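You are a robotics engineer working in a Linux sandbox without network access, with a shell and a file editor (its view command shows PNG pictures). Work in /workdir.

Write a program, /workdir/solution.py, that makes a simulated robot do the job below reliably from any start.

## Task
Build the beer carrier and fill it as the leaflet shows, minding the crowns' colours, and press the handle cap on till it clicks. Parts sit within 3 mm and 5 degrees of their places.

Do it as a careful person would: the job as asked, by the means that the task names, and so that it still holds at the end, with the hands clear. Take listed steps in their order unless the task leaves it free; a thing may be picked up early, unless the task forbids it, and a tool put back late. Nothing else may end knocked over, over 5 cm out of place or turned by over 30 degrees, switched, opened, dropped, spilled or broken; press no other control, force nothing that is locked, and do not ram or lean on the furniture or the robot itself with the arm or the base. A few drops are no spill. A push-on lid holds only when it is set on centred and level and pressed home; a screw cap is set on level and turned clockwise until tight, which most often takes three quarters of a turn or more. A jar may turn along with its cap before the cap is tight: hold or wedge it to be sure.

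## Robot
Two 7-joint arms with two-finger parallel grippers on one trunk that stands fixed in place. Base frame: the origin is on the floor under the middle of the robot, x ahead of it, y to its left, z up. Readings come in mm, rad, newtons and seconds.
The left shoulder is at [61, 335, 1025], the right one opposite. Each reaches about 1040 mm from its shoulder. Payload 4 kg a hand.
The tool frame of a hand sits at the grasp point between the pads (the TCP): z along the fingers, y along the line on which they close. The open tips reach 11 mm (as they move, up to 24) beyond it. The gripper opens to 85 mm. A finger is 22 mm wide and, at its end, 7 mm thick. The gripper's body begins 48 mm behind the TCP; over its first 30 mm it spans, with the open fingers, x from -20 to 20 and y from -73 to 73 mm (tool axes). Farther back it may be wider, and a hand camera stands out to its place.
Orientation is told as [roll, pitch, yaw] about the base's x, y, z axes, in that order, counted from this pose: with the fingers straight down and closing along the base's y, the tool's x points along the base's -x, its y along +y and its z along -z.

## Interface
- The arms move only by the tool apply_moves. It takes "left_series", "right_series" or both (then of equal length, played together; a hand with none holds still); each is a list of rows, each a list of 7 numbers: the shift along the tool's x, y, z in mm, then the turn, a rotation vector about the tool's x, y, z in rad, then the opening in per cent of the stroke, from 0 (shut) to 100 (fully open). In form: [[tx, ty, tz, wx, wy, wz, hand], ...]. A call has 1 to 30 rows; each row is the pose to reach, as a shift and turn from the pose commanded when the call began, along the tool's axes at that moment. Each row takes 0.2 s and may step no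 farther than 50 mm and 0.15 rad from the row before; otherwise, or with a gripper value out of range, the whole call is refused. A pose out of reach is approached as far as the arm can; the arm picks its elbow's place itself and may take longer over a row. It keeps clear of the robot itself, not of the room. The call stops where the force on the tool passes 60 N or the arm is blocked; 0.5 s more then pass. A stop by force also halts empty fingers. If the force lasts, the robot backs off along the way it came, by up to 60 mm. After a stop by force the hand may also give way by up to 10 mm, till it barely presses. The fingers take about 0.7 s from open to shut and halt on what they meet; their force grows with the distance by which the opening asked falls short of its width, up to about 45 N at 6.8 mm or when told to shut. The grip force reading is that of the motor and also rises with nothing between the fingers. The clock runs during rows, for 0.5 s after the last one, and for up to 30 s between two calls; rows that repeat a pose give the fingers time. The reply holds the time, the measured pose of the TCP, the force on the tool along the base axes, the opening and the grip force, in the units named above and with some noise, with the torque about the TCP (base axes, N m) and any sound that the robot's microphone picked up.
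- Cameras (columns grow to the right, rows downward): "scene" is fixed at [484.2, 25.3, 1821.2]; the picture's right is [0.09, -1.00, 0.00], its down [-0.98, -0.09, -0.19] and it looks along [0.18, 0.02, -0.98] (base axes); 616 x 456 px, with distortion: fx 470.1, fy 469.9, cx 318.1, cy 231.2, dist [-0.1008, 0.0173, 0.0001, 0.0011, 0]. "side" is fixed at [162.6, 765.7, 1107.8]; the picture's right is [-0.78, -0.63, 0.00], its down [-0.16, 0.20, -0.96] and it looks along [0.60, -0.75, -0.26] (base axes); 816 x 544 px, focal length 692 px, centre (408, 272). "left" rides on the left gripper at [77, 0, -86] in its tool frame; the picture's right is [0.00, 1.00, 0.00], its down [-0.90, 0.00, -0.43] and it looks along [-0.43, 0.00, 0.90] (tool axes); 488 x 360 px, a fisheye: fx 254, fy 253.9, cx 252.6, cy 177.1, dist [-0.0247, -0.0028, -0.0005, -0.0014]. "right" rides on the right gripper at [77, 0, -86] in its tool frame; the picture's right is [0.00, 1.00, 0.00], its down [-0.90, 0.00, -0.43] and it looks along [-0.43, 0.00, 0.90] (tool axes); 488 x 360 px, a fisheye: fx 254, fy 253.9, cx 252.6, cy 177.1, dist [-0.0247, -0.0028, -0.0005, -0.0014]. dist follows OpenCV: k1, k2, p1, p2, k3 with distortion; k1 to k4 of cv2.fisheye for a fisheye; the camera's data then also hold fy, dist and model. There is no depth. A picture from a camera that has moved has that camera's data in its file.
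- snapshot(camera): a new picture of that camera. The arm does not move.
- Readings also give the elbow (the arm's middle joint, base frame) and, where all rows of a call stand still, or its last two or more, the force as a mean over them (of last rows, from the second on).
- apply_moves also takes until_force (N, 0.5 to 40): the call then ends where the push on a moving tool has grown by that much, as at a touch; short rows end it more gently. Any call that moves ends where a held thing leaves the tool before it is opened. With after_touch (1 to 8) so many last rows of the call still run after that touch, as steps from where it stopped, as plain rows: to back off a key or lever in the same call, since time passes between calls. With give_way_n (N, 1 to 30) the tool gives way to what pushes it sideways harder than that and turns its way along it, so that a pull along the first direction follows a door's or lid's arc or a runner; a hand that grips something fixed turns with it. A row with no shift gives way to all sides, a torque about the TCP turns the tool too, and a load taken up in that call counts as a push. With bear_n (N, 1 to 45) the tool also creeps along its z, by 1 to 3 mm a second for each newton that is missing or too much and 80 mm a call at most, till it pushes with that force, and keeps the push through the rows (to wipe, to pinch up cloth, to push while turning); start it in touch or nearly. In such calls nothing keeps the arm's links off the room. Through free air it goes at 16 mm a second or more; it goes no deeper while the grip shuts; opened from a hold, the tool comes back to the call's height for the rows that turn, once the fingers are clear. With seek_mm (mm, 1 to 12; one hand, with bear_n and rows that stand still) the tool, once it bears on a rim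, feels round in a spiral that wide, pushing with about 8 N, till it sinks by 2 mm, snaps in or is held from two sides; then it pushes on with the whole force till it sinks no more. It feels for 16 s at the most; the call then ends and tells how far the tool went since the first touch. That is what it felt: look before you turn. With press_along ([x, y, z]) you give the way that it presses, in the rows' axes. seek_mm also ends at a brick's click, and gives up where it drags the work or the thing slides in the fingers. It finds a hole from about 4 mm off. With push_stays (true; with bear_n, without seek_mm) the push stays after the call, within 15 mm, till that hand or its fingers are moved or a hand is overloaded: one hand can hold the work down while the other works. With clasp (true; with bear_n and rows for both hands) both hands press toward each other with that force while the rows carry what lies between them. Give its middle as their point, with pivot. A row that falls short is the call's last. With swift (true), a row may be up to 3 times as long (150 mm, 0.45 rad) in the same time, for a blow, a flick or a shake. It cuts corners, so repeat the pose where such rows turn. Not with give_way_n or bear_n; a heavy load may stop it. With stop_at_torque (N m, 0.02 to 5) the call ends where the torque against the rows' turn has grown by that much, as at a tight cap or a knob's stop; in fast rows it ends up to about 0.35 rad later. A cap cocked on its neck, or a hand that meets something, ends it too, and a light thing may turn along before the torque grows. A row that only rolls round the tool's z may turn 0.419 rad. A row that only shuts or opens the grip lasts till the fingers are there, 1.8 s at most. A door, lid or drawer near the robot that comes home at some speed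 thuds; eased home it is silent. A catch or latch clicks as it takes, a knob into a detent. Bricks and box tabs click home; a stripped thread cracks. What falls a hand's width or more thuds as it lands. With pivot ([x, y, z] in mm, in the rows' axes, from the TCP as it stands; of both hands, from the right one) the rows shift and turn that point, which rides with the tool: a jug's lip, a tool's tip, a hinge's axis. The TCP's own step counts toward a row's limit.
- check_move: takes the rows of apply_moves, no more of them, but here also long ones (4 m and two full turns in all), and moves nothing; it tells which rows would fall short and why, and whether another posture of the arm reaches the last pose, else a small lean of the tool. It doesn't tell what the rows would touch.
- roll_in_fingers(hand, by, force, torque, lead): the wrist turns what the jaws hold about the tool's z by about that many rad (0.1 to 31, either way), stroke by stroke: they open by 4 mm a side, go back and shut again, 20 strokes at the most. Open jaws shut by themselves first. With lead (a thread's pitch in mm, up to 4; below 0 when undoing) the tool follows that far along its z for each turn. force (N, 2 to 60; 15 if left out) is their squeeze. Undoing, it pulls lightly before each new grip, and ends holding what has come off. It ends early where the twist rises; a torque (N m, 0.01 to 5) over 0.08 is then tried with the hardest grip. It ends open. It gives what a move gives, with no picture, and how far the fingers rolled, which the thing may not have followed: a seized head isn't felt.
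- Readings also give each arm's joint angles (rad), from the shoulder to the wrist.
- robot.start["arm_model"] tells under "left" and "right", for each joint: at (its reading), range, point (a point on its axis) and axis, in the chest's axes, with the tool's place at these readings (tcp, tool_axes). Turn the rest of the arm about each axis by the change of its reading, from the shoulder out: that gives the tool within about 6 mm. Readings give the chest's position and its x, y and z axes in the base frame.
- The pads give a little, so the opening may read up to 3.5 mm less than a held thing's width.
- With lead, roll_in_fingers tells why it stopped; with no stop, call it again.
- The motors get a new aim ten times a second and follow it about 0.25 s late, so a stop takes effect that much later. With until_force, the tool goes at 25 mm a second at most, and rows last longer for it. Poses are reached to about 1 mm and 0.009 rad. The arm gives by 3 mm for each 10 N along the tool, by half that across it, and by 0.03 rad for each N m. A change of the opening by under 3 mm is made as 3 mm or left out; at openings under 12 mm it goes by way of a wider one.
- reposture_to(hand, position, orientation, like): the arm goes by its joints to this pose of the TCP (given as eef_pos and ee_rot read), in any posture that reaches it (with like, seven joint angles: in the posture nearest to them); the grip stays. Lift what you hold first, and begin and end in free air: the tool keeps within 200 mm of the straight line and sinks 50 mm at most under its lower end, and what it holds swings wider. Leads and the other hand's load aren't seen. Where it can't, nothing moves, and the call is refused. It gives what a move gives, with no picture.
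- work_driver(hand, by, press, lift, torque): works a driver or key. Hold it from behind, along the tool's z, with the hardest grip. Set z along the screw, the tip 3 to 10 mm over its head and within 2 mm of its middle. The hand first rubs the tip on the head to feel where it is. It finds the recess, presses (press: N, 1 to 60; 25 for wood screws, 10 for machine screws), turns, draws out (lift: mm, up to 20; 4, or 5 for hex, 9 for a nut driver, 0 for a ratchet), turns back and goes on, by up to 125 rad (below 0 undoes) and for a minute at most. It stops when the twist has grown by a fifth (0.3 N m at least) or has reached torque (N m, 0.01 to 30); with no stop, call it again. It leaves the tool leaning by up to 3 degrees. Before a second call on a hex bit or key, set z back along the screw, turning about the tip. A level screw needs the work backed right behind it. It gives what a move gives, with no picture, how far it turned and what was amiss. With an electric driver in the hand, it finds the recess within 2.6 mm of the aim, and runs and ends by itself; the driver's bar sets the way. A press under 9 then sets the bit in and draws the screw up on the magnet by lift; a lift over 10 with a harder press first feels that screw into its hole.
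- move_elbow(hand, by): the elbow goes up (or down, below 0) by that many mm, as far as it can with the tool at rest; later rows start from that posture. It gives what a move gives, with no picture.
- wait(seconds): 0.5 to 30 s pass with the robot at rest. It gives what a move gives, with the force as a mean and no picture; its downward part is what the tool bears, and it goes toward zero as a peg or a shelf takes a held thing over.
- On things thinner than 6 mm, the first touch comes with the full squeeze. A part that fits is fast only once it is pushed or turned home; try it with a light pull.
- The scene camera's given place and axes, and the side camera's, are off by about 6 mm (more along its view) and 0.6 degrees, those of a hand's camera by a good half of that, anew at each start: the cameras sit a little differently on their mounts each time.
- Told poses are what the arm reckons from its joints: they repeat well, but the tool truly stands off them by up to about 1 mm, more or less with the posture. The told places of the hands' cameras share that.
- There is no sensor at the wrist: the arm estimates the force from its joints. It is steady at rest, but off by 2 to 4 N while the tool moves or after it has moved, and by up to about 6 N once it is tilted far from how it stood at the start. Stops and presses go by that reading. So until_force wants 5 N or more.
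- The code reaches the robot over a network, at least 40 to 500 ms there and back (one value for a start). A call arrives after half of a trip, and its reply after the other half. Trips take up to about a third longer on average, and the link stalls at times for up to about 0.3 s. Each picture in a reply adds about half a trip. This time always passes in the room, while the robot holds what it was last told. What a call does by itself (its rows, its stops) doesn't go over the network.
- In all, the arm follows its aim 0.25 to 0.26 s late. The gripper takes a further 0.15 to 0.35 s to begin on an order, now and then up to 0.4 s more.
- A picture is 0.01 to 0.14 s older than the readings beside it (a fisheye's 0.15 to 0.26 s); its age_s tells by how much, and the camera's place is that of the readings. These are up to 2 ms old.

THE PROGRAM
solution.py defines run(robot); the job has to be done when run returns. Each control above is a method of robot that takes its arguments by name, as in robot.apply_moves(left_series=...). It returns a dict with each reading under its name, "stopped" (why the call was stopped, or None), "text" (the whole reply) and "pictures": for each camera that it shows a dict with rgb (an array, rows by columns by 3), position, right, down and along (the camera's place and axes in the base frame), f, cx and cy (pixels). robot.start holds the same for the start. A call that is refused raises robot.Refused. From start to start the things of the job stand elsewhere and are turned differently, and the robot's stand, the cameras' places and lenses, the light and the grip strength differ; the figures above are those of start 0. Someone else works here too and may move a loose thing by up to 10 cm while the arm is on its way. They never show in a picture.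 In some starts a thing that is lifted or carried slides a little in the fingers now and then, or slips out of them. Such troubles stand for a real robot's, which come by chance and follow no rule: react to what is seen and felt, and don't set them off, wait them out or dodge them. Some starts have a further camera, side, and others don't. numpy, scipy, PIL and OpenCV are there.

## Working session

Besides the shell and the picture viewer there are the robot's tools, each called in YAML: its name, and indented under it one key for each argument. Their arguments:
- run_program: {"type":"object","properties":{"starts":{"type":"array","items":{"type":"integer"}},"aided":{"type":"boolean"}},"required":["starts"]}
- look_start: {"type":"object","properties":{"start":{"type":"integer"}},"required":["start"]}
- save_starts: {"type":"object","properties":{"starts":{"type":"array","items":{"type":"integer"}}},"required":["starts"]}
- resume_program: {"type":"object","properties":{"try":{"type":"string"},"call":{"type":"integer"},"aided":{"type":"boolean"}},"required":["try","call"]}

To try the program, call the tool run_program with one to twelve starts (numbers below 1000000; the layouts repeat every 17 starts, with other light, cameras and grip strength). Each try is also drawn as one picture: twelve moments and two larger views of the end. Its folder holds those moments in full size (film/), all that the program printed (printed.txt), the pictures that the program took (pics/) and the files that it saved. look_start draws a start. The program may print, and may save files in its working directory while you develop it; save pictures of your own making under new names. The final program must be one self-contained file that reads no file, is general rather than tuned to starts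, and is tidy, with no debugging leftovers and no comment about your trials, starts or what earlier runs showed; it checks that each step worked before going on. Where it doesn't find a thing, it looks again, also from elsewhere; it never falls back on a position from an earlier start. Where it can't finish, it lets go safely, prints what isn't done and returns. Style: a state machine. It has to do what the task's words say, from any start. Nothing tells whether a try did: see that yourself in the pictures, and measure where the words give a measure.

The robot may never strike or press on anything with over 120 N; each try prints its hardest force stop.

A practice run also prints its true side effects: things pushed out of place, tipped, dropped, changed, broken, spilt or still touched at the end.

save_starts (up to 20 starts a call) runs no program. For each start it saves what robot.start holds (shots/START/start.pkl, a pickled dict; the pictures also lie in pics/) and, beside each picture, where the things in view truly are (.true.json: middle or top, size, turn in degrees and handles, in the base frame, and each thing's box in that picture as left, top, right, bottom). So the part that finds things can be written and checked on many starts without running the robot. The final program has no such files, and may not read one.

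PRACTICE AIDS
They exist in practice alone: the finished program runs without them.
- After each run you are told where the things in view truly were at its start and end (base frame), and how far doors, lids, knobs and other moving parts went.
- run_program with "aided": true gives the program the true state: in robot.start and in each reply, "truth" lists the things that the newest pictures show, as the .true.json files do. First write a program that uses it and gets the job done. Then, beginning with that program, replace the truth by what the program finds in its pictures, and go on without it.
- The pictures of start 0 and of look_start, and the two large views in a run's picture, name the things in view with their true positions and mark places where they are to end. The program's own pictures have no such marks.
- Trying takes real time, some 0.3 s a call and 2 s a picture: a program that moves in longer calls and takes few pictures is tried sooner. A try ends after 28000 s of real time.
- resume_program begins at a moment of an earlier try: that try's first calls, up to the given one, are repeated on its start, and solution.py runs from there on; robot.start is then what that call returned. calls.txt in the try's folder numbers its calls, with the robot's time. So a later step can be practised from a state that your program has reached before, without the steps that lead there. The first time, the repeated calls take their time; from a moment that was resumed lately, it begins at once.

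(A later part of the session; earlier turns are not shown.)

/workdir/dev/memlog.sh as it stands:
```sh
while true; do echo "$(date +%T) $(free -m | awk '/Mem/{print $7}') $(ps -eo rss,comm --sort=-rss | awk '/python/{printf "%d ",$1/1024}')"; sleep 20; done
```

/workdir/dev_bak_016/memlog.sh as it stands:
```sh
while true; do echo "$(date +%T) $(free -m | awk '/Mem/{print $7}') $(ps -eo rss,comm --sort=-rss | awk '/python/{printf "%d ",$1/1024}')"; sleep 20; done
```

run_program:
  starts: [101,102,103,104,105,106,107,108,109,110,111,112]

```text
start 101: the program ran to its end; ended at 811 s after 398 calls; force stops 0; side effects: none; picture: runs/017_start101/film.png
truly, at the start (base frame, mm): carrier floor middle [692.0, 20.0, 752.0], turned -89.0 degrees; end panel middle [677.0, 437.0, 872.0], turned -2.0 degrees; end panel middle [676.0, 395.0, 872.0], turned -2.0 degrees; side rail middle [675.0, 353.0, 779.0], turned -2.0 degrees; side rail middle [674.0, 314.0, 779.0], turned -2.0 degrees; long divider middle [673.0, 275.0, 779.0], turned -2.0 degrees; cross divider middle [671.0, 236.0, 779.0], turned -2.0 degrees; cross divider middle [670.0, 197.0, 779.0], turned -2.0 degrees; locking peg middle [640.0, -174.0, 772.0], turned -88.0 degrees; locking peg middle [643.0, -226.0, 772.0], turned -88.0 degrees; locking peg middle [645.0, -278.0, 772.0], turned -88.0 degrees; locking peg middle [647.0, -330.0, 772.0], turned -88.0 degrees; stout beer bottle middle [729.0, -185.0, 834.0], turned -138.0 degrees; pale beer bottle middle [733.0, -275.0, 834.0], turned -113.0 degrees; amber beer bottle middle [736.0, -365.0, 834.0], turned -88.0 degrees; pale beer bottle middle [817.0, -182.0, 834.0], turned -63.0 degrees
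truly, at the end (base frame, mm): carrier floor middle [604.0, 16.0, 752.0], turned -89.0 degrees; end panel middle [603.0, 112.0, 864.0], turned 1.0 degrees; end panel middle [606.0, -90.0, 864.0], turned 1.0 degrees; side rail middle [675.0, 353.0, 779.0], turned -2.0 degrees; side rail middle [673.0, 13.0, 831.0], turned -90.0 degrees; long divider middle [673.0, 275.0, 779.0], turned -2.0 degrees; cross divider middle [671.0, 236.0, 779.0], turned -2.0 degrees; cross divider middle [670.0, 197.0, 779.0], turned -2.0 degrees; locking peg middle [641.0, -97.0, 769.0], turned -89.0 degrees; locking peg middle [639.0, 130.0, 769.0], turned -89.0 degrees; locking peg middle [569.0, -98.0, 769.0], turned -89.0 degrees; locking peg middle [567.0, 129.0, 769.0], turned -89.0 degrees; stout beer bottle middle [729.0, -185.0, 834.0], turned -138.0 degrees; pale beer bottle middle [733.0, -275.0, 834.0], turned -113.0 degrees; amber beer bottle middle [736.0, -365.0, 834.0], turned -88.0 degrees; pale beer bottle middle [817.0, -182.0, 834.0], turned -63.0 degrees
check: the far side rail is 30.8 mm short of its seat
check: the far side rail is 32.4 mm short of its seat
check: the far side rail is 31.3 mm short of its seat
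check: the far side rail is 32.1 mm short of its seat
check: the far side rail is 31.2 mm short of its seat
check: the far side rail is 33.0 mm short of its seat
lower: the side rail does not go down into its seat
check: the far side rail is 31.9 mm short of its seat
Not done: far side rail, near side rail, right cross divider, left cross divider, long divider, yellow bottle of the far row, black bottle of the far row, red bottle of the far row, red bottle of the near row, black bottle of the near row, yellow bottle of the near row, handle, handle cap

start 102: the program ran to its end; ended at 1583 s after 691 calls; force stops 0; side effects: none; picture: runs/017_start102/film.png
truly, at the start (base frame, mm): carrier floor middle [673.0, 41.0, 752.0], turned -99.0 degrees; end panel middle [700.0, 459.0, 872.0], turned 3.0 degrees; end panel middle [702.0, 417.0, 872.0], turned 3.0 degrees; side rail middle [703.0, 375.0, 779.0], turned 3.0 degrees; side rail middle [705.0, 336.0, 779.0], turned 3.0 degrees; long divider middle [707.0, 297.0, 779.0], turned 3.0 degrees; cross divider middle [709.0, 258.0, 779.0], turned 3.0 degrees; cross divider middle [710.0, 219.0, 779.0], turned 3.0 degrees; locking peg middle [633.0, -166.0, 772.0], turned -94.0 degrees; locking peg middle [630.0, -218.0, 772.0], turned -94.0 degrees; locking peg middle [627.0, -270.0, 772.0], turned -94.0 degrees; locking peg middle [623.0, -322.0, 772.0], turned -94.0 degrees; stout beer bottle middle [720.0, -187.0, 834.0], turned -144.0 degrees; pale beer bottle middle [714.0, -277.0, 834.0], turned -119.0 degrees; amber beer bottle middle [708.0, -366.0, 834.0], turned -94.0 degrees; pale beer bottle middle [808.0, -193.0, 834.0], turned -69.0 degrees
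truly, at the end (base frame, mm): carrier floor middle [601.0, 23.0, 752.0], turned -90.0 degrees; end panel middle [600.0, -78.0, 863.0], turned 0.0 degrees; end panel middle [601.0, 123.0, 864.0], turned 0.0 degrees; side rail middle [668.0, 23.0, 810.0], turned -90.0 degrees; side rail middle [534.0, 23.0, 810.0], turned -90.0 degrees; long divider middle [600.0, 23.0, 810.0], turned -90.0 degrees; cross divider middle [600.0, -9.0, 810.0], turned 0.0 degrees; cross divider middle [600.0, 56.0, 810.0], turned 0.0 degrees; locking peg middle [565.0, -90.0, 768.0], turned -90.0 degrees; locking peg middle [636.0, 137.0, 768.0], turned -90.0 degrees; locking peg middle [637.0, -90.0, 768.0], turned -89.0 degrees; locking peg middle [564.0, 136.0, 768.0], turned -90.0 degrees; stout beer bottle middle [635.0, 24.0, 849.0], turned -101.0 degrees; pale beer bottle middle [634.0, 91.0, 849.0], turned -55.0 degrees; amber beer bottle middle [633.0, -41.0, 849.0], turned -48.0 degrees; pale beer bottle middle [568.0, -43.0, 849.0], turned -99.0 degrees
fetch: the cross divider slipped out of the left hand
carry: the cross divider slipped out of the left hand

start 103: the program ran to its end; ended at 1413 s after 661 calls; force stops 0; side effects: none; picture: runs/017_start103/film.png
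truly, at the start (base frame, mm): carrier floor middle [710.0, 34.0, 752.0], turned -85.0 degrees; end panel middle [696.0, 465.0, 872.0], turned -1.0 degrees; end panel middle [696.0, 423.0, 872.0], turned -1.0 degrees; side rail middle [696.0, 381.0, 779.0], turned -1.0 degrees; side rail middle [695.0, 342.0, 779.0], turned -1.0 degrees; long divider middle [695.0, 303.0, 779.0], turned -1.0 degrees; cross divider middle [694.0, 264.0, 779.0], turned -1.0 degrees; cross divider middle [694.0, 225.0, 779.0], turned -1.0 degrees; locking peg middle [628.0, -175.0, 772.0], turned -93.0 degrees; locking peg middle [626.0, -227.0, 772.0], turned -93.0 degrees; locking peg middle [624.0, -279.0, 772.0], turned -93.0 degrees; locking peg middle [621.0, -331.0, 772.0], turned -93.0 degrees; stout beer bottle middle [715.0, -194.0, 834.0], turned -143.0 degrees; pale beer bottle middle [712.0, -284.0, 834.0], turned -118.0 degrees; amber beer bottle middle [708.0, -374.0, 834.0], turned -93.0 degrees; pale beer bottle middle [803.0, -198.0, 834.0], turned -68.0 degrees
truly, at the end (base frame, mm): carrier floor middle [595.0, 30.0, 752.0], turned -90.0 degrees; end panel middle [595.0, 132.0, 864.0], turned 0.0 degrees; end panel middle [595.0, -72.0, 863.0], turned 0.0 degrees; side rail middle [528.0, 30.0, 810.0], turned -90.0 degrees; side rail middle [662.0, 30.0, 810.0], turned -90.0 degrees; long divider middle [596.0, 29.0, 810.0], turned -90.0 degrees; cross divider middle [595.0, 63.0, 810.0], turned 0.0 degrees; cross divider middle [596.0, -3.0, 810.0], turned 0.0 degrees; locking peg middle [558.0, -84.0, 768.0], turned -89.0 degrees; locking peg middle [631.0, 143.0, 768.0], turned -91.0 degrees; locking peg middle [631.0, -84.0, 768.0], turned -88.0 degrees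; locking peg middle [559.0, 143.0, 768.0], turned -91.0 degrees; stout beer bottle middle [630.0, 30.0, 849.0], turned -100.0 degrees; pale beer bottle middle [629.0, 96.0, 849.0], turned -55.0 degrees; amber beer bottle middle [629.0, -36.0, 849.0], turned -50.0 degrees; pale beer bottle middle [561.0, -37.0, 849.0], turned -105.0 degrees

start 104: the program ran to its end; ended at 1328 s after 663 calls; force stops 0; side effects: none; picture: runs/017_start104/film.png
truly, at the start (base frame, mm): carrier floor middle [687.0, 32.0, 752.0], turned -81.0 degrees; end panel middle [699.0, 462.0, 872.0], turned -1.0 degrees; end panel middle [698.0, 420.0, 872.0], turned -1.0 degrees; side rail middle [697.0, 378.0, 779.0], turned -1.0 degrees; side rail middle [696.0, 339.0, 779.0], turned -1.0 degrees; long divider middle [695.0, 300.0, 779.0], turned -1.0 degrees; cross divider middle [694.0, 261.0, 779.0], turned -1.0 degrees; cross divider middle [693.0, 222.0, 779.0], turned -1.0 degrees; locking peg middle [631.0, -168.0, 772.0], turned -93.0 degrees; locking peg middle [628.0, -220.0, 772.0], turned -93.0 degrees; locking peg middle [625.0, -272.0, 772.0], turned -93.0 degrees; locking peg middle [622.0, -324.0, 772.0], turned -93.0 degrees; stout beer bottle middle [718.0, -188.0, 834.0], turned -143.0 degrees; pale beer bottle middle [713.0, -278.0, 834.0], turned -118.0 degrees; amber beer bottle middle [707.0, -368.0, 834.0], turned -93.0 degrees; pale beer bottle middle [806.0, -193.0, 834.0], turned -68.0 degrees
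truly, at the end (base frame, mm): carrier floor middle [596.0, 32.0, 752.0], turned -90.0 degrees; end panel middle [597.0, 134.0, 864.0], turned 0.0 degrees; end panel middle [596.0, -69.0, 863.0], turned 0.0 degrees; side rail middle [663.0, 33.0, 810.0], turned -90.0 degrees; side rail middle [529.0, 33.0, 810.0], turned -90.0 degrees; long divider middle [596.0, 32.0, 810.0], turned -90.0 degrees; cross divider middle [596.0, 66.0, 810.0], turned 0.0 degrees; cross divider middle [596.0, 0.0, 810.0], turned 0.0 degrees; locking peg middle [560.0, -81.0, 768.0], turned -90.0 degrees; locking peg middle [632.0, 145.0, 768.0], turned -90.0 degrees; locking peg middle [632.0, -81.0, 768.0], turned -90.0 degrees; locking peg middle [561.0, 146.0, 768.0], turned -90.0 degrees; stout beer bottle middle [630.0, 34.0, 849.0], turned -104.0 degrees; pale beer bottle middle [631.0, 99.0, 849.0], turned -55.0 degrees; amber beer bottle middle [630.0, -33.0, 849.0], turned -49.0 degrees; pale beer bottle middle [564.0, -34.0, 849.0], turned -101.0 degrees
fetch: the bottle slipped out of the right hand

start 105: the program ran to its end; ended at 1744 s after 652 calls; force stops 0; side effects: none; picture: runs/017_start105/film.png
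truly, at the start (base frame, mm): carrier floor middle [676.0, 22.0, 752.0], turned -92.0 degrees; end panel middle [725.0, 440.0, 872.0], turned 3.0 degrees; end panel middle [727.0, 398.0, 872.0], turned 3.0 degrees; side rail middle [729.0, 356.0, 779.0], turned 3.0 degrees; side rail middle [730.0, 317.0, 779.0], turned 3.0 degrees; long divider middle [732.0, 278.0, 779.0], turned 3.0 degrees; cross divider middle [734.0, 239.0, 779.0], turned 3.0 degrees; cross divider middle [736.0, 200.0, 779.0], turned 3.0 degrees; locking peg middle [636.0, -167.0, 772.0], turned -93.0 degrees; locking peg middle [633.0, -219.0, 772.0], turned -93.0 degrees; locking peg middle [630.0, -271.0, 772.0], turned -93.0 degrees; locking peg middle [628.0, -323.0, 772.0], turned -93.0 degrees; stout beer bottle middle [723.0, -187.0, 834.0], turned -143.0 degrees; pale beer bottle middle [718.0, -277.0, 834.0], turned -118.0 degrees; amber beer bottle middle [714.0, -366.0, 834.0], turned -93.0 degrees; pale beer bottle middle [811.0, -191.0, 834.0], turned -68.0 degrees
truly, at the end (base frame, mm): carrier floor middle [603.0, 19.0, 752.0], turned -90.0 degrees; end panel middle [604.0, 121.0, 863.0], turned 0.0 degrees; end panel middle [604.0, -82.0, 863.0], turned 0.0 degrees; side rail middle [671.0, 20.0, 810.0], turned -90.0 degrees; side rail middle [537.0, 20.0, 810.0], turned -90.0 degrees; long divider middle [604.0, 20.0, 810.0], turned -90.0 degrees; cross divider middle [604.0, -13.0, 810.0], turned 0.0 degrees; cross divider middle [604.0, 53.0, 810.0], turned 0.0 degrees; locking peg middle [640.0, -94.0, 768.0], turned -90.0 degrees; locking peg middle [639.0, 133.0, 768.0], turned -91.0 degrees; locking peg middle [567.0, -93.0, 768.0], turned -90.0 degrees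; locking peg middle [567.0, 133.0, 768.0], turned -90.0 degrees; stout beer bottle middle [638.0, 21.0, 849.0], turned -121.0 degrees; pale beer bottle middle [638.0, 88.0, 849.0], turned -35.0 degrees; amber beer bottle middle [638.0, -46.0, 849.0], turned -72.0 degrees; pale beer bottle middle [570.0, -47.0, 849.0], turned -106.0 degrees

start 106: the program ran to its end; ended at 1740 s after 682 calls; force stops 0; side effects: none; picture: runs/017_start106/film.png
truly, at the start (base frame, mm): carrier floor middle [660.0, 44.0, 752.0], turned -81.0 degrees; end panel middle [709.0, 464.0, 872.0], turned 2.0 degrees; end panel middle [711.0, 422.0, 872.0], turned 2.0 degrees; side rail middle [713.0, 380.0, 779.0], turned 2.0 degrees; side rail middle [714.0, 341.0, 779.0], turned 2.0 degrees; long divider middle [716.0, 302.0, 779.0], turned 2.0 degrees; cross divider middle [718.0, 263.0, 779.0], turned 2.0 degrees; cross divider middle [719.0, 224.0, 779.0], turned 2.0 degrees; locking peg middle [617.0, -174.0, 772.0], turned -89.0 degrees; locking peg middle [618.0, -226.0, 772.0], turned -89.0 degrees; locking peg middle [619.0, -278.0, 772.0], turned -89.0 degrees; locking peg middle [620.0, -330.0, 772.0], turned -89.0 degrees; stout beer bottle middle [706.0, -188.0, 834.0], turned -139.0 degrees; pale beer bottle middle [707.0, -278.0, 834.0], turned -114.0 degrees; amber beer bottle middle [708.0, -368.0, 834.0], turned -89.0 degrees; pale beer bottle middle [794.0, -187.0, 834.0], turned -64.0 degrees
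truly, at the end (base frame, mm): carrier floor middle [585.0, 27.0, 752.0], turned -90.0 degrees; end panel middle [585.0, 129.0, 864.0], turned 0.0 degrees; end panel middle [586.0, -74.0, 863.0], turned 0.0 degrees; side rail middle [518.0, 27.0, 810.0], turned -90.0 degrees; side rail middle [652.0, 28.0, 810.0], turned -90.0 degrees; long divider middle [585.0, 27.0, 810.0], turned -90.0 degrees; cross divider middle [585.0, 60.0, 810.0], turned 0.0 degrees; cross divider middle [585.0, -6.0, 810.0], turned 0.0 degrees; locking peg middle [550.0, -86.0, 768.0], turned -90.0 degrees; locking peg middle [621.0, 140.0, 768.0], turned -90.0 degrees; locking peg middle [622.0, -86.0, 768.0], turned -90.0 degrees; locking peg middle [549.0, 140.0, 768.0], turned -90.0 degrees; stout beer bottle middle [619.0, 27.0, 849.0], turned -99.0 degrees; pale beer bottle middle [620.0, 93.0, 849.0], turned -36.0 degrees; amber beer bottle middle [619.0, -38.0, 849.0], turned -52.0 degrees; pale beer bottle middle [552.0, -39.0, 849.0], turned -104.0 degrees
fetch: the mat is not where it was
fetch: the cap is not where it was

start 107: the program ran to its end; ended at 746 s after 273 calls; force stops 0; side effects: none; picture: runs/017_start107/film.png
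truly, at the start (base frame, mm): carrier floor middle [654.0, 27.0, 752.0], turned -88.0 degrees; end panel middle [676.0, 455.0, 872.0], turned 8.0 degrees; end panel middle [682.0, 414.0, 872.0], turned 8.0 degrees; side rail middle [689.0, 372.0, 779.0], turned 8.0 degrees; side rail middle [694.0, 334.0, 779.0], turned 8.0 degrees; long divider middle [700.0, 295.0, 779.0], turned 8.0 degrees; cross divider middle [706.0, 256.0, 779.0], turned 8.0 degrees; cross divider middle [712.0, 218.0, 779.0], turned 8.0 degrees; locking peg middle [632.0, -170.0, 772.0], turned -90.0 degrees; locking peg middle [632.0, -222.0, 772.0], turned -90.0 degrees; locking peg middle [632.0, -274.0, 772.0], turned -90.0 degrees; locking peg middle [632.0, -326.0, 772.0], turned -90.0 degrees; stout beer bottle middle [720.0, -185.0, 834.0], turned -140.0 degrees; pale beer bottle middle [720.0, -275.0, 834.0], turned -115.0 degrees; amber beer bottle middle [720.0, -365.0, 834.0], turned -90.0 degrees; pale beer bottle middle [808.0, -185.0, 834.0], turned -65.0 degrees
truly, at the end (base frame, mm): carrier floor middle [609.0, 30.0, 752.0], turned -82.0 degrees; end panel middle [596.0, 123.0, 863.0], turned 7.0 degrees; end panel middle [623.0, -71.0, 863.0], turned 8.0 degrees; side rail middle [689.0, 372.0, 779.0], turned 8.0 degrees; side rail middle [694.0, 334.0, 779.0], turned 8.0 degrees; long divider middle [700.0, 295.0, 779.0], turned 8.0 degrees; cross divider middle [706.0, 256.0, 779.0], turned 8.0 degrees; cross divider middle [712.0, 218.0, 779.0], turned 8.0 degrees; locking peg middle [589.0, -88.0, 768.0], turned -82.0 degrees; locking peg middle [712.0, 161.0, 746.0], turned 161.0 degrees; locking peg middle [660.0, -78.0, 768.0], turned -82.0 degrees;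 locking peg middle [764.0, 37.0, 764.0], turned -75.0 degrees; stout beer bottle middle [720.0, -185.0, 834.0], turned -140.0 degrees; pale beer bottle middle [720.0, -275.0, 834.0], turned -115.0 degrees; amber beer bottle middle [720.0, -365.0, 834.0], turned -90.0 degrees; pale beer bottle middle [808.0, -185.0, 834.0], turned -65.0 degrees
carry: the peg slipped out of the left hand
retrieve: the peg is not in sight
retrieve: the peg is not in sight
choose: there is no way to fit the far left peg
choose: there is no way to fit the far left peg
choose: there is no way to fit the far left peg
choose: there is no way to fit the far left peg
choose: there is no way to fit the far left peg
choose: there is no way to fit the far left peg
choose: there is no way to fit the far left peg
choose: there is no way to fit the far left peg
Not done: far left peg, near left peg, far side rail, near side rail, right cross divider, left cross divider, long divider, yellow bottle of the far row, black bottle of the far row, red bottle of the far row, red bottle of the near row, black bottle of the near row, yellow bottle of the near row, handle, handle cap

start 108: the program ran to its end; ended at 1409 s after 663 calls; force stops 0; side effects: none; picture: runs/017_start108/film.png
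truly, at the start (base frame, mm): carrier floor middle [656.0, 40.0, 752.0], turned -92.0 degrees; end panel middle [684.0, 454.0, 872.0], turned -1.0 degrees; end panel middle [683.0, 412.0, 872.0], turned -1.0 degrees; side rail middle [683.0, 370.0, 779.0], turned -1.0 degrees; side rail middle [683.0, 331.0, 779.0], turned -1.0 degrees; long divider middle [682.0, 292.0, 779.0], turned -1.0 degrees; cross divider middle [682.0, 253.0, 779.0], turned -1.0 degrees; cross divider middle [681.0, 214.0, 779.0], turned -1.0 degrees; locking peg middle [632.0, -170.0, 772.0], turned -90.0 degrees; locking peg middle [632.0, -222.0, 772.0], turned -90.0 degrees; locking peg middle [632.0, -274.0, 772.0], turned -90.0 degrees; locking peg middle [632.0, -326.0, 772.0], turned -90.0 degrees; stout beer bottle middle [720.0, -185.0, 834.0], turned -140.0 degrees; pale beer bottle middle [720.0, -275.0, 834.0], turned -115.0 degrees; amber beer bottle middle [720.0, -365.0, 834.0], turned -90.0 degrees; pale beer bottle middle [808.0, -185.0, 834.0], turned -65.0 degrees
truly, at the end (base frame, mm): carrier floor middle [597.0, 29.0, 752.0], turned -90.0 degrees; end panel middle [597.0, 130.0, 863.0], turned 0.0 degrees; end panel middle [597.0, -73.0, 863.0], turned 0.0 degrees; side rail middle [530.0, 29.0, 810.0], turned -90.0 degrees; side rail middle [664.0, 29.0, 810.0], turned -90.0 degrees; long divider middle [597.0, 28.0, 810.0], turned -90.0 degrees; cross divider middle [597.0, 62.0, 810.0], turned 0.0 degrees; cross divider middle [597.0, -5.0, 810.0], turned 0.0 degrees; locking peg middle [633.0, -84.0, 768.0], turned -89.0 degrees; locking peg middle [632.0, 141.0, 768.0], turned -90.0 degrees; locking peg middle [561.0, -84.0, 768.0], turned -90.0 degrees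; locking peg middle [560.0, 141.0, 768.0], turned -89.0 degrees; stout beer bottle middle [631.0, 29.0, 849.0], turned -98.0 degrees; pale beer bottle middle [563.0, -38.0, 849.0], turned -14.0 degrees; amber beer bottle middle [631.0, -38.0, 849.0], turned -75.0 degrees; pale beer bottle middle [632.0, 96.0, 849.0], turned -3.0 degrees
lower: the peg does not go down into its seat

start 109: the program ran to its end; ended at 1397 s after 657 calls; force stops 0; side effects: none; picture: runs/017_start109/film.png
truly, at the start (base frame, mm): carrier floor middle [672.0, 23.0, 752.0], turned -92.0 degrees; end panel middle [692.0, 450.0, 872.0], turned 7.0 degrees; end panel middle [698.0, 409.0, 872.0], turned 7.0 degrees; side rail middle [703.0, 367.0, 779.0], turned 7.0 degrees; side rail middle [708.0, 328.0, 779.0], turned 7.0 degrees; long divider middle [713.0, 290.0, 779.0], turned 7.0 degrees; cross divider middle [718.0, 251.0, 779.0], turned 7.0 degrees; cross divider middle [724.0, 212.0, 779.0], turned 7.0 degrees; locking peg middle [629.0, -174.0, 772.0], turned -95.0 degrees; locking peg middle [625.0, -225.0, 772.0], turned -95.0 degrees; locking peg middle [620.0, -277.0, 772.0], turned -95.0 degrees; locking peg middle [616.0, -329.0, 772.0], turned -95.0 degrees; stout beer bottle middle [716.0, -196.0, 834.0], turned -145.0 degrees; pale beer bottle middle [708.0, -286.0, 834.0], turned -120.0 degrees; amber beer bottle middle [700.0, -375.0, 834.0], turned -95.0 degrees; pale beer bottle middle [803.0, -204.0, 834.0], turned -70.0 degrees
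truly, at the end (base frame, mm): carrier floor middle [598.0, 19.0, 752.0], turned -90.0 degrees; end panel middle [598.0, -82.0, 864.0], turned 0.0 degrees; end panel middle [599.0, 121.0, 863.0], turned 0.0 degrees; side rail middle [665.0, 19.0, 810.0], turned -90.0 degrees; side rail middle [531.0, 20.0, 810.0], turned -90.0 degrees; long divider middle [598.0, 20.0, 810.0], turned -90.0 degrees; cross divider middle [598.0, 53.0, 810.0], turned 0.0 degrees; cross divider middle [598.0, -13.0, 810.0], turned 0.0 degrees; locking peg middle [561.0, -94.0, 768.0], turned -90.0 degrees; locking peg middle [634.0, 132.0, 768.0], turned -90.0 degrees; locking peg middle [633.0, -95.0, 768.0], turned -90.0 degrees; locking peg middle [562.0, 132.0, 768.0], turned -90.0 degrees; stout beer bottle middle [631.0, 20.0, 849.0], turned -101.0 degrees; pale beer bottle middle [565.0, -46.0, 849.0], turned -152.0 degrees; amber beer bottle middle [632.0, -47.0, 849.0], turned -69.0 degrees; pale beer bottle middle [631.0, 86.0, 849.0], turned -5.0 degrees

start 110: the program ran to its end; ended at 1407 s after 652 calls; force stops 0; side effects: none; picture: runs/017_start110/film.png
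truly, at the start (base frame, mm): carrier floor middle [713.0, 23.0, 752.0], turned -87.0 degrees; end panel middle [670.0, 452.0, 872.0], turned 6.0 degrees; end panel middle [674.0, 410.0, 872.0], turned 6.0 degrees; side rail middle [679.0, 369.0, 779.0], turned 6.0 degrees; side rail middle [682.0, 330.0, 779.0], turned 6.0 degrees; long divider middle [686.0, 291.0, 779.0], turned 6.0 degrees; cross divider middle [690.0, 252.0, 779.0], turned 6.0 degrees; cross divider middle [694.0, 213.0, 779.0], turned 6.0 degrees; locking peg middle [633.0, -173.0, 772.0], turned -90.0 degrees; locking peg middle [633.0, -225.0, 772.0], turned -90.0 degrees; locking peg middle [632.0, -277.0, 772.0], turned -90.0 degrees; locking peg middle [632.0, -329.0, 772.0], turned -90.0 degrees; stout beer bottle middle [721.0, -188.0, 834.0], turned -140.0 degrees; pale beer bottle middle [720.0, -278.0, 834.0], turned -115.0 degrees; amber beer bottle middle [720.0, -368.0, 834.0], turned -90.0 degrees; pale beer bottle middle [809.0, -189.0, 834.0], turned -65.0 degrees
truly, at the end (base frame, mm): carrier floor middle [598.0, 21.0, 752.0], turned -91.0 degrees; end panel middle [598.0, 122.0, 864.0], turned -1.0 degrees; end panel middle [597.0, -81.0, 863.0], turned -1.0 degrees; side rail middle [665.0, 20.0, 810.0], turned -90.0 degrees; side rail middle [531.0, 22.0, 810.0], turned -90.0 degrees; long divider middle [598.0, 22.0, 810.0], turned -90.0 degrees; cross divider middle [598.0, 54.0, 810.0], turned -1.0 degrees; cross divider middle [598.0, -12.0, 810.0], turned -1.0 degrees; locking peg middle [560.0, -92.0, 768.0], turned -90.0 degrees; locking peg middle [634.0, 134.0, 768.0], turned -90.0 degrees; locking peg middle [632.0, -93.0, 768.0], turned -91.0 degrees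; locking peg middle [563.0, 135.0, 768.0], turned -90.0 degrees; stout beer bottle middle [631.0, 21.0, 849.0], turned -102.0 degrees; pale beer bottle middle [632.0, 87.0, 849.0], turned -54.0 degrees; amber beer bottle middle [631.0, -45.0, 849.0], turned -48.0 degrees; pale beer bottle middle [565.0, -44.0, 849.0], turned -106.0 degrees
check: the right end panel is 3.3 mm short of its seat
carry: the left arm can't get there

start 111: the program ran to its end; ended at 438 s after 196 calls; force stops 0; side effects: none; picture: runs/017_start111/film.png
truly, at the start (base frame, mm): carrier floor middle [640.0, 16.0, 752.0], turned -95.0 degrees; end panel middle [713.0, 440.0, 872.0], turned 2.0 degrees; end panel middle [715.0, 398.0, 872.0], turned 2.0 degrees; side rail middle [716.0, 356.0, 779.0], turned 2.0 degrees; side rail middle [717.0, 317.0, 779.0], turned 2.0 degrees; long divider middle [718.0, 278.0, 779.0], turned 2.0 degrees; cross divider middle [719.0, 239.0, 779.0], turned 2.0 degrees; cross divider middle [720.0, 200.0, 779.0], turned 2.0 degrees; locking peg middle [638.0, -175.0, 772.0], turned -89.0 degrees; locking peg middle [639.0, -227.0, 772.0], turned -89.0 degrees; locking peg middle [640.0, -279.0, 772.0], turned -89.0 degrees; locking peg middle [640.0, -331.0, 772.0], turned -89.0 degrees; stout beer bottle middle [726.0, -189.0, 834.0], turned -139.0 degrees; pale beer bottle middle [728.0, -279.0, 834.0], turned -114.0 degrees; amber beer bottle middle [729.0, -369.0, 834.0], turned -89.0 degrees; pale beer bottle middle [814.0, -187.0, 834.0], turned -64.0 degrees
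truly, at the end (base frame, mm): carrier floor middle [603.0, 3.0, 752.0], turned -89.0 degrees; end panel middle [602.0, 105.0, 864.0], turned 1.0 degrees; end panel middle [605.0, -99.0, 864.0], turned 1.0 degrees; side rail middle [716.0, 356.0, 779.0], turned 2.0 degrees; side rail middle [717.0, 317.0, 779.0], turned 2.0 degrees; long divider middle [718.0, 278.0, 779.0], turned 2.0 degrees; cross divider middle [719.0, 239.0, 779.0], turned 2.0 degrees; cross divider middle [720.0, 200.0, 779.0], turned 2.0 degrees; locking peg middle [638.0, -175.0, 772.0], turned -89.0 degrees; locking peg middle [749.0, 134.0, 764.0], turned -90.0 degrees; locking peg middle [640.0, -279.0, 772.0], turned -89.0 degrees; locking peg middle [769.0, 30.0, 764.0], turned -75.0 degrees; stout beer bottle middle [726.0, -189.0, 834.0], turned -139.0 degrees; pale beer bottle middle [728.0, -279.0, 834.0], turned -114.0 degrees; amber beer bottle middle [729.0, -369.0, 834.0], turned -89.0 degrees; pale beer bottle middle [814.0, -187.0, 834.0], turned -64.0 degrees
slide_on: the end panel does not slide home
choose: there is no way to fit the far right peg
choose: there is no way to fit the far right peg
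choose: there is no way to fit the far right peg
choose: there is no way to fit the far right peg
choose: there is no way to fit the far right peg
choose: there is no way to fit the far right peg
choose: there is no way to fit the far right peg
choose: there is no way to fit the far right peg
Not done: far right peg, near right peg, far left peg, near left peg, far side rail, near side rail, right cross divider, left cross divider, long divider, yellow bottle of the far row, black bottle of the far row, red bottle of the far row, red bottle of the near row, black bottle of the near row, yellow bottle of the near row, handle, handle cap

start 112: the program ran to its end; ended at 1563 s after 648 calls; force stops 0; side effects: none; picture: runs/017_start112/film.png
truly, at the start (base frame, mm): carrier floor middle [660.0, 24.0, 752.0], turned -107.0 degrees; end panel middle [693.0, 451.0, 872.0], turned 1.0 degrees; end panel middle [694.0, 409.0, 872.0], turned 1.0 degrees; side rail middle [694.0, 367.0, 779.0], turned 1.0 degrees; side rail middle [695.0, 328.0, 779.0], turned 1.0 degrees; long divider middle [695.0, 289.0, 779.0], turned 1.0 degrees; cross divider middle [696.0, 250.0, 779.0], turned 1.0 degrees; cross divider middle [696.0, 211.0, 779.0], turned 1.0 degrees; locking peg middle [616.0, -174.0, 772.0], turned -90.0 degrees; locking peg middle [617.0, -226.0, 772.0], turned -90.0 degrees; locking peg middle [617.0, -278.0, 772.0], turned -90.0 degrees; locking peg middle [617.0, -330.0, 772.0], turned -90.0 degrees; stout beer bottle middle [705.0, -188.0, 834.0], turned -140.0 degrees; pale beer bottle middle [705.0, -278.0, 834.0], turned -115.0 degrees; amber beer bottle middle [706.0, -368.0, 834.0], turned -90.0 degrees; pale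 beer bottle middle [793.0, -188.0, 834.0], turned -65.0 degrees
truly, at the end (base frame, mm): carrier floor middle [581.0, 21.0, 752.0], turned -90.0 degrees; end panel middle [581.0, 123.0, 863.0], turned 0.0 degrees; end panel middle [582.0, -80.0, 863.0], turned 0.0 degrees; side rail middle [514.0, 21.0, 810.0], turned -90.0 degrees; side rail middle [648.0, 22.0, 810.0], turned -90.0 degrees; long divider middle [582.0, 21.0, 810.0], turned -90.0 degrees; cross divider middle [581.0, 54.0, 810.0], turned 0.0 degrees; cross divider middle [582.0, -12.0, 810.0], turned 0.0 degrees; locking peg middle [618.0, -92.0, 768.0], turned -90.0 degrees; locking peg middle [617.0, 134.0, 768.0], turned -89.0 degrees; locking peg middle [546.0, -92.0, 768.0], turned -90.0 degrees; locking peg middle [545.0, 134.0, 768.0], turned -90.0 degrees; stout beer bottle middle [615.0, 21.0, 849.0], turned -101.0 degrees; pale beer bottle middle [615.0, 87.0, 849.0], turned -35.0 degrees; amber beer bottle middle [615.0, -45.0, 849.0], turned -49.0 degrees; pale beer bottle middle [548.0, -44.0, 849.0], turned 35.0 degrees
```

```bash
sort -k2 -n /tmp/mem.log | head -1; pkill -f memlog.sh; cd /workdir/runs; cat ../dev/mont.py; ls 017_start101/pics | tr '\n' ' ' | sed 's/[0-9]*_[a-z]*.json//g' | cut -c1-1500; awk '$1>270' 017_start101/calls.txt | awk '{printf "%s:%s ",$1,substr($4,1,4)}'
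```

```text
23:06:37 1796 765 176 173 168 160 159 159 159 159 158 19 15 15 15 15 15 15 15 15 15 15 
import cv2,sys,numpy as np,os
def mont(files,out,cols=3,scale=1.3,rot=True):
    ims=[]
    for f in files:
        im=cv2.imread(f)
        if rot and ('left' in f or 'right' in f): im=im[::-1,::-1]
        im=cv2.resize(im,(int(488*scale),int(360*scale)),interpolation=cv2.INTER_CUBIC)
        cv2.putText(im,os.path.basename(f),(5,18),0,.6,(0,255,255),2); ims.append(im)
    while len(ims)%cols: ims.append(np.zeros_like(ims[0]))
    cv2.imwrite(out,np.vstack([np.hstack(ims[i:i+cols]) for i in range(0,len(ims),cols)]))
if __name__=='__main__':
    mont(sys.argv[4:],sys.argv[1],int(sys.argv[2]),float(sys.argv[3]))
 000_left.png  000_right.png  000_scene.png  000_side.png  004_left.png  010_right.png  016_left.png  024_left.png  028_right.png  033_right.png  038_right.png  042_right.png  046_right.png  051_left.png  056_left.png  063_left.png  067_left.png  071_left.png  075_right.png  081_left.png  094_left.png  095_right.png  100_right.png  118_right.png  119_left.png  124_left.png  139_left.png  140_right.png  153_left.png  154_right.png  165_left.png  166_right.png  170_left.png  184_left.png  185_right.png  193_left.png  194_right.png  205_left.png  206_right.png  213_right.png  226_right.png  227_left.png  235_right.png  236_left.png  240_right.png  253_right.png  254_left.png  262_right.png  263_left.png  270_left.png  284_left.png  285_right.png  293_left.png  294_right.png  303_left.png  314_left.png  315_right.png  322_left.png  323_right.png  328_left.png  338_left.png  339_right.png  345_left.png  346_right.png  349_left.png  350_right.png  362_left.png  363_right.png  367_left.png  368_right.png  375_left.png  376_right.png  379_left.png  380_right.png  388_left.png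  389_right.png  393_left.png  394_right.png  401_left.png  402_right.png  405_left.png  406_right.png  414_left.png  415_right.png  419_left.png  420_right.png  428_left.png  429_right.png  433_left.png  434_right.png  440_left.png  441_right.png 
271:snap 272:snap 273:appl 274:appl 275:appl 276:appl 277:appl 278:wait 279:snap 280:snap 281:appl 282:repo 283:repo 284:wait 285:snap 286:appl 287:appl 288:appl 289:repo 290:repo 291:appl 292:repo 293:wait 294:snap 295:snap 296:appl 297:appl 298:appl 299:appl 300:wait 301:snap 302:snap 303:repo 304:wait 305:snap 306:snap 307:repo 308:appl 309:appl 310:appl 311:repo 312:repo 313:repo 314:repo 315:repo 316:wait 317:snap 318:snap 319:appl 320:appl 321:wait 322:snap 323:snap 324:appl 325:appl 326:appl 327:appl 328:wait 329:snap 330:snap 331:repo 332:wait 333:snap 334:snap 335:repo 336:appl 337:appl 338:appl 339:repo 340:repo 341:wait 342:snap 343:snap 344:appl 345:appl 346:wait 347:snap 348:snap 349:appl 350:appl 351:appl 352:appl 353:wait 354:snap 355:snap 356:repo 357:wait 358:snap 359:snap 360:repo 361:appl 362:appl 363:appl 364:repo 365:repo 366:wait 367:snap 368:snap 369:appl 370:appl 371:wait 372:snap 373:snap 374:appl 375:appl 376:appl 377:repo 378:repo 379:wait 380:snap 381:snap 382:appl 383:appl 384:wait 385:snap 386:snap 387:appl 388:appl 389:appl 390:appl 391:wait 392:snap 393:snap 394:repo 395:repo 396:repo 397:repo 
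```

```bash
cd /workdir; ls; wc -l dev/p[0-9]_*.py; ls runs | tail -30
```

```text
dev
dev_bak_007
dev_bak_009
dev_bak_011
dev_bak_012
dev_bak_013
dev_bak_015
dev_bak_016
pics
runs
shots
solution.py
start0
v
    15 dev/p0_head.py
   156 dev/p1_geometry.py
   265 dev/p2_solids.py
   104 dev/p3_models.py
   306 dev/p4_fitting.py
   423 dev/p5_arms.py
   202 dev/p6_kit.py
   224 dev/p7_scene.py
   100 dev/p8_plans.py
   640 dev/p9_job.py
  2435 total
015_start36
015_start37
015_start39
015_start42
015_start44
015_start46
015_start47
015_start48
016_start32
016_start37
016_start39
016_start48
016_start55
016_start57
016_start58
016_start60
016_start62
016_start63
017_start101
017_start102
017_start103
017_start104
017_start105
017_start106
017_start107
017_start108
017_start109
017_start110
017_start111
017_start112
```

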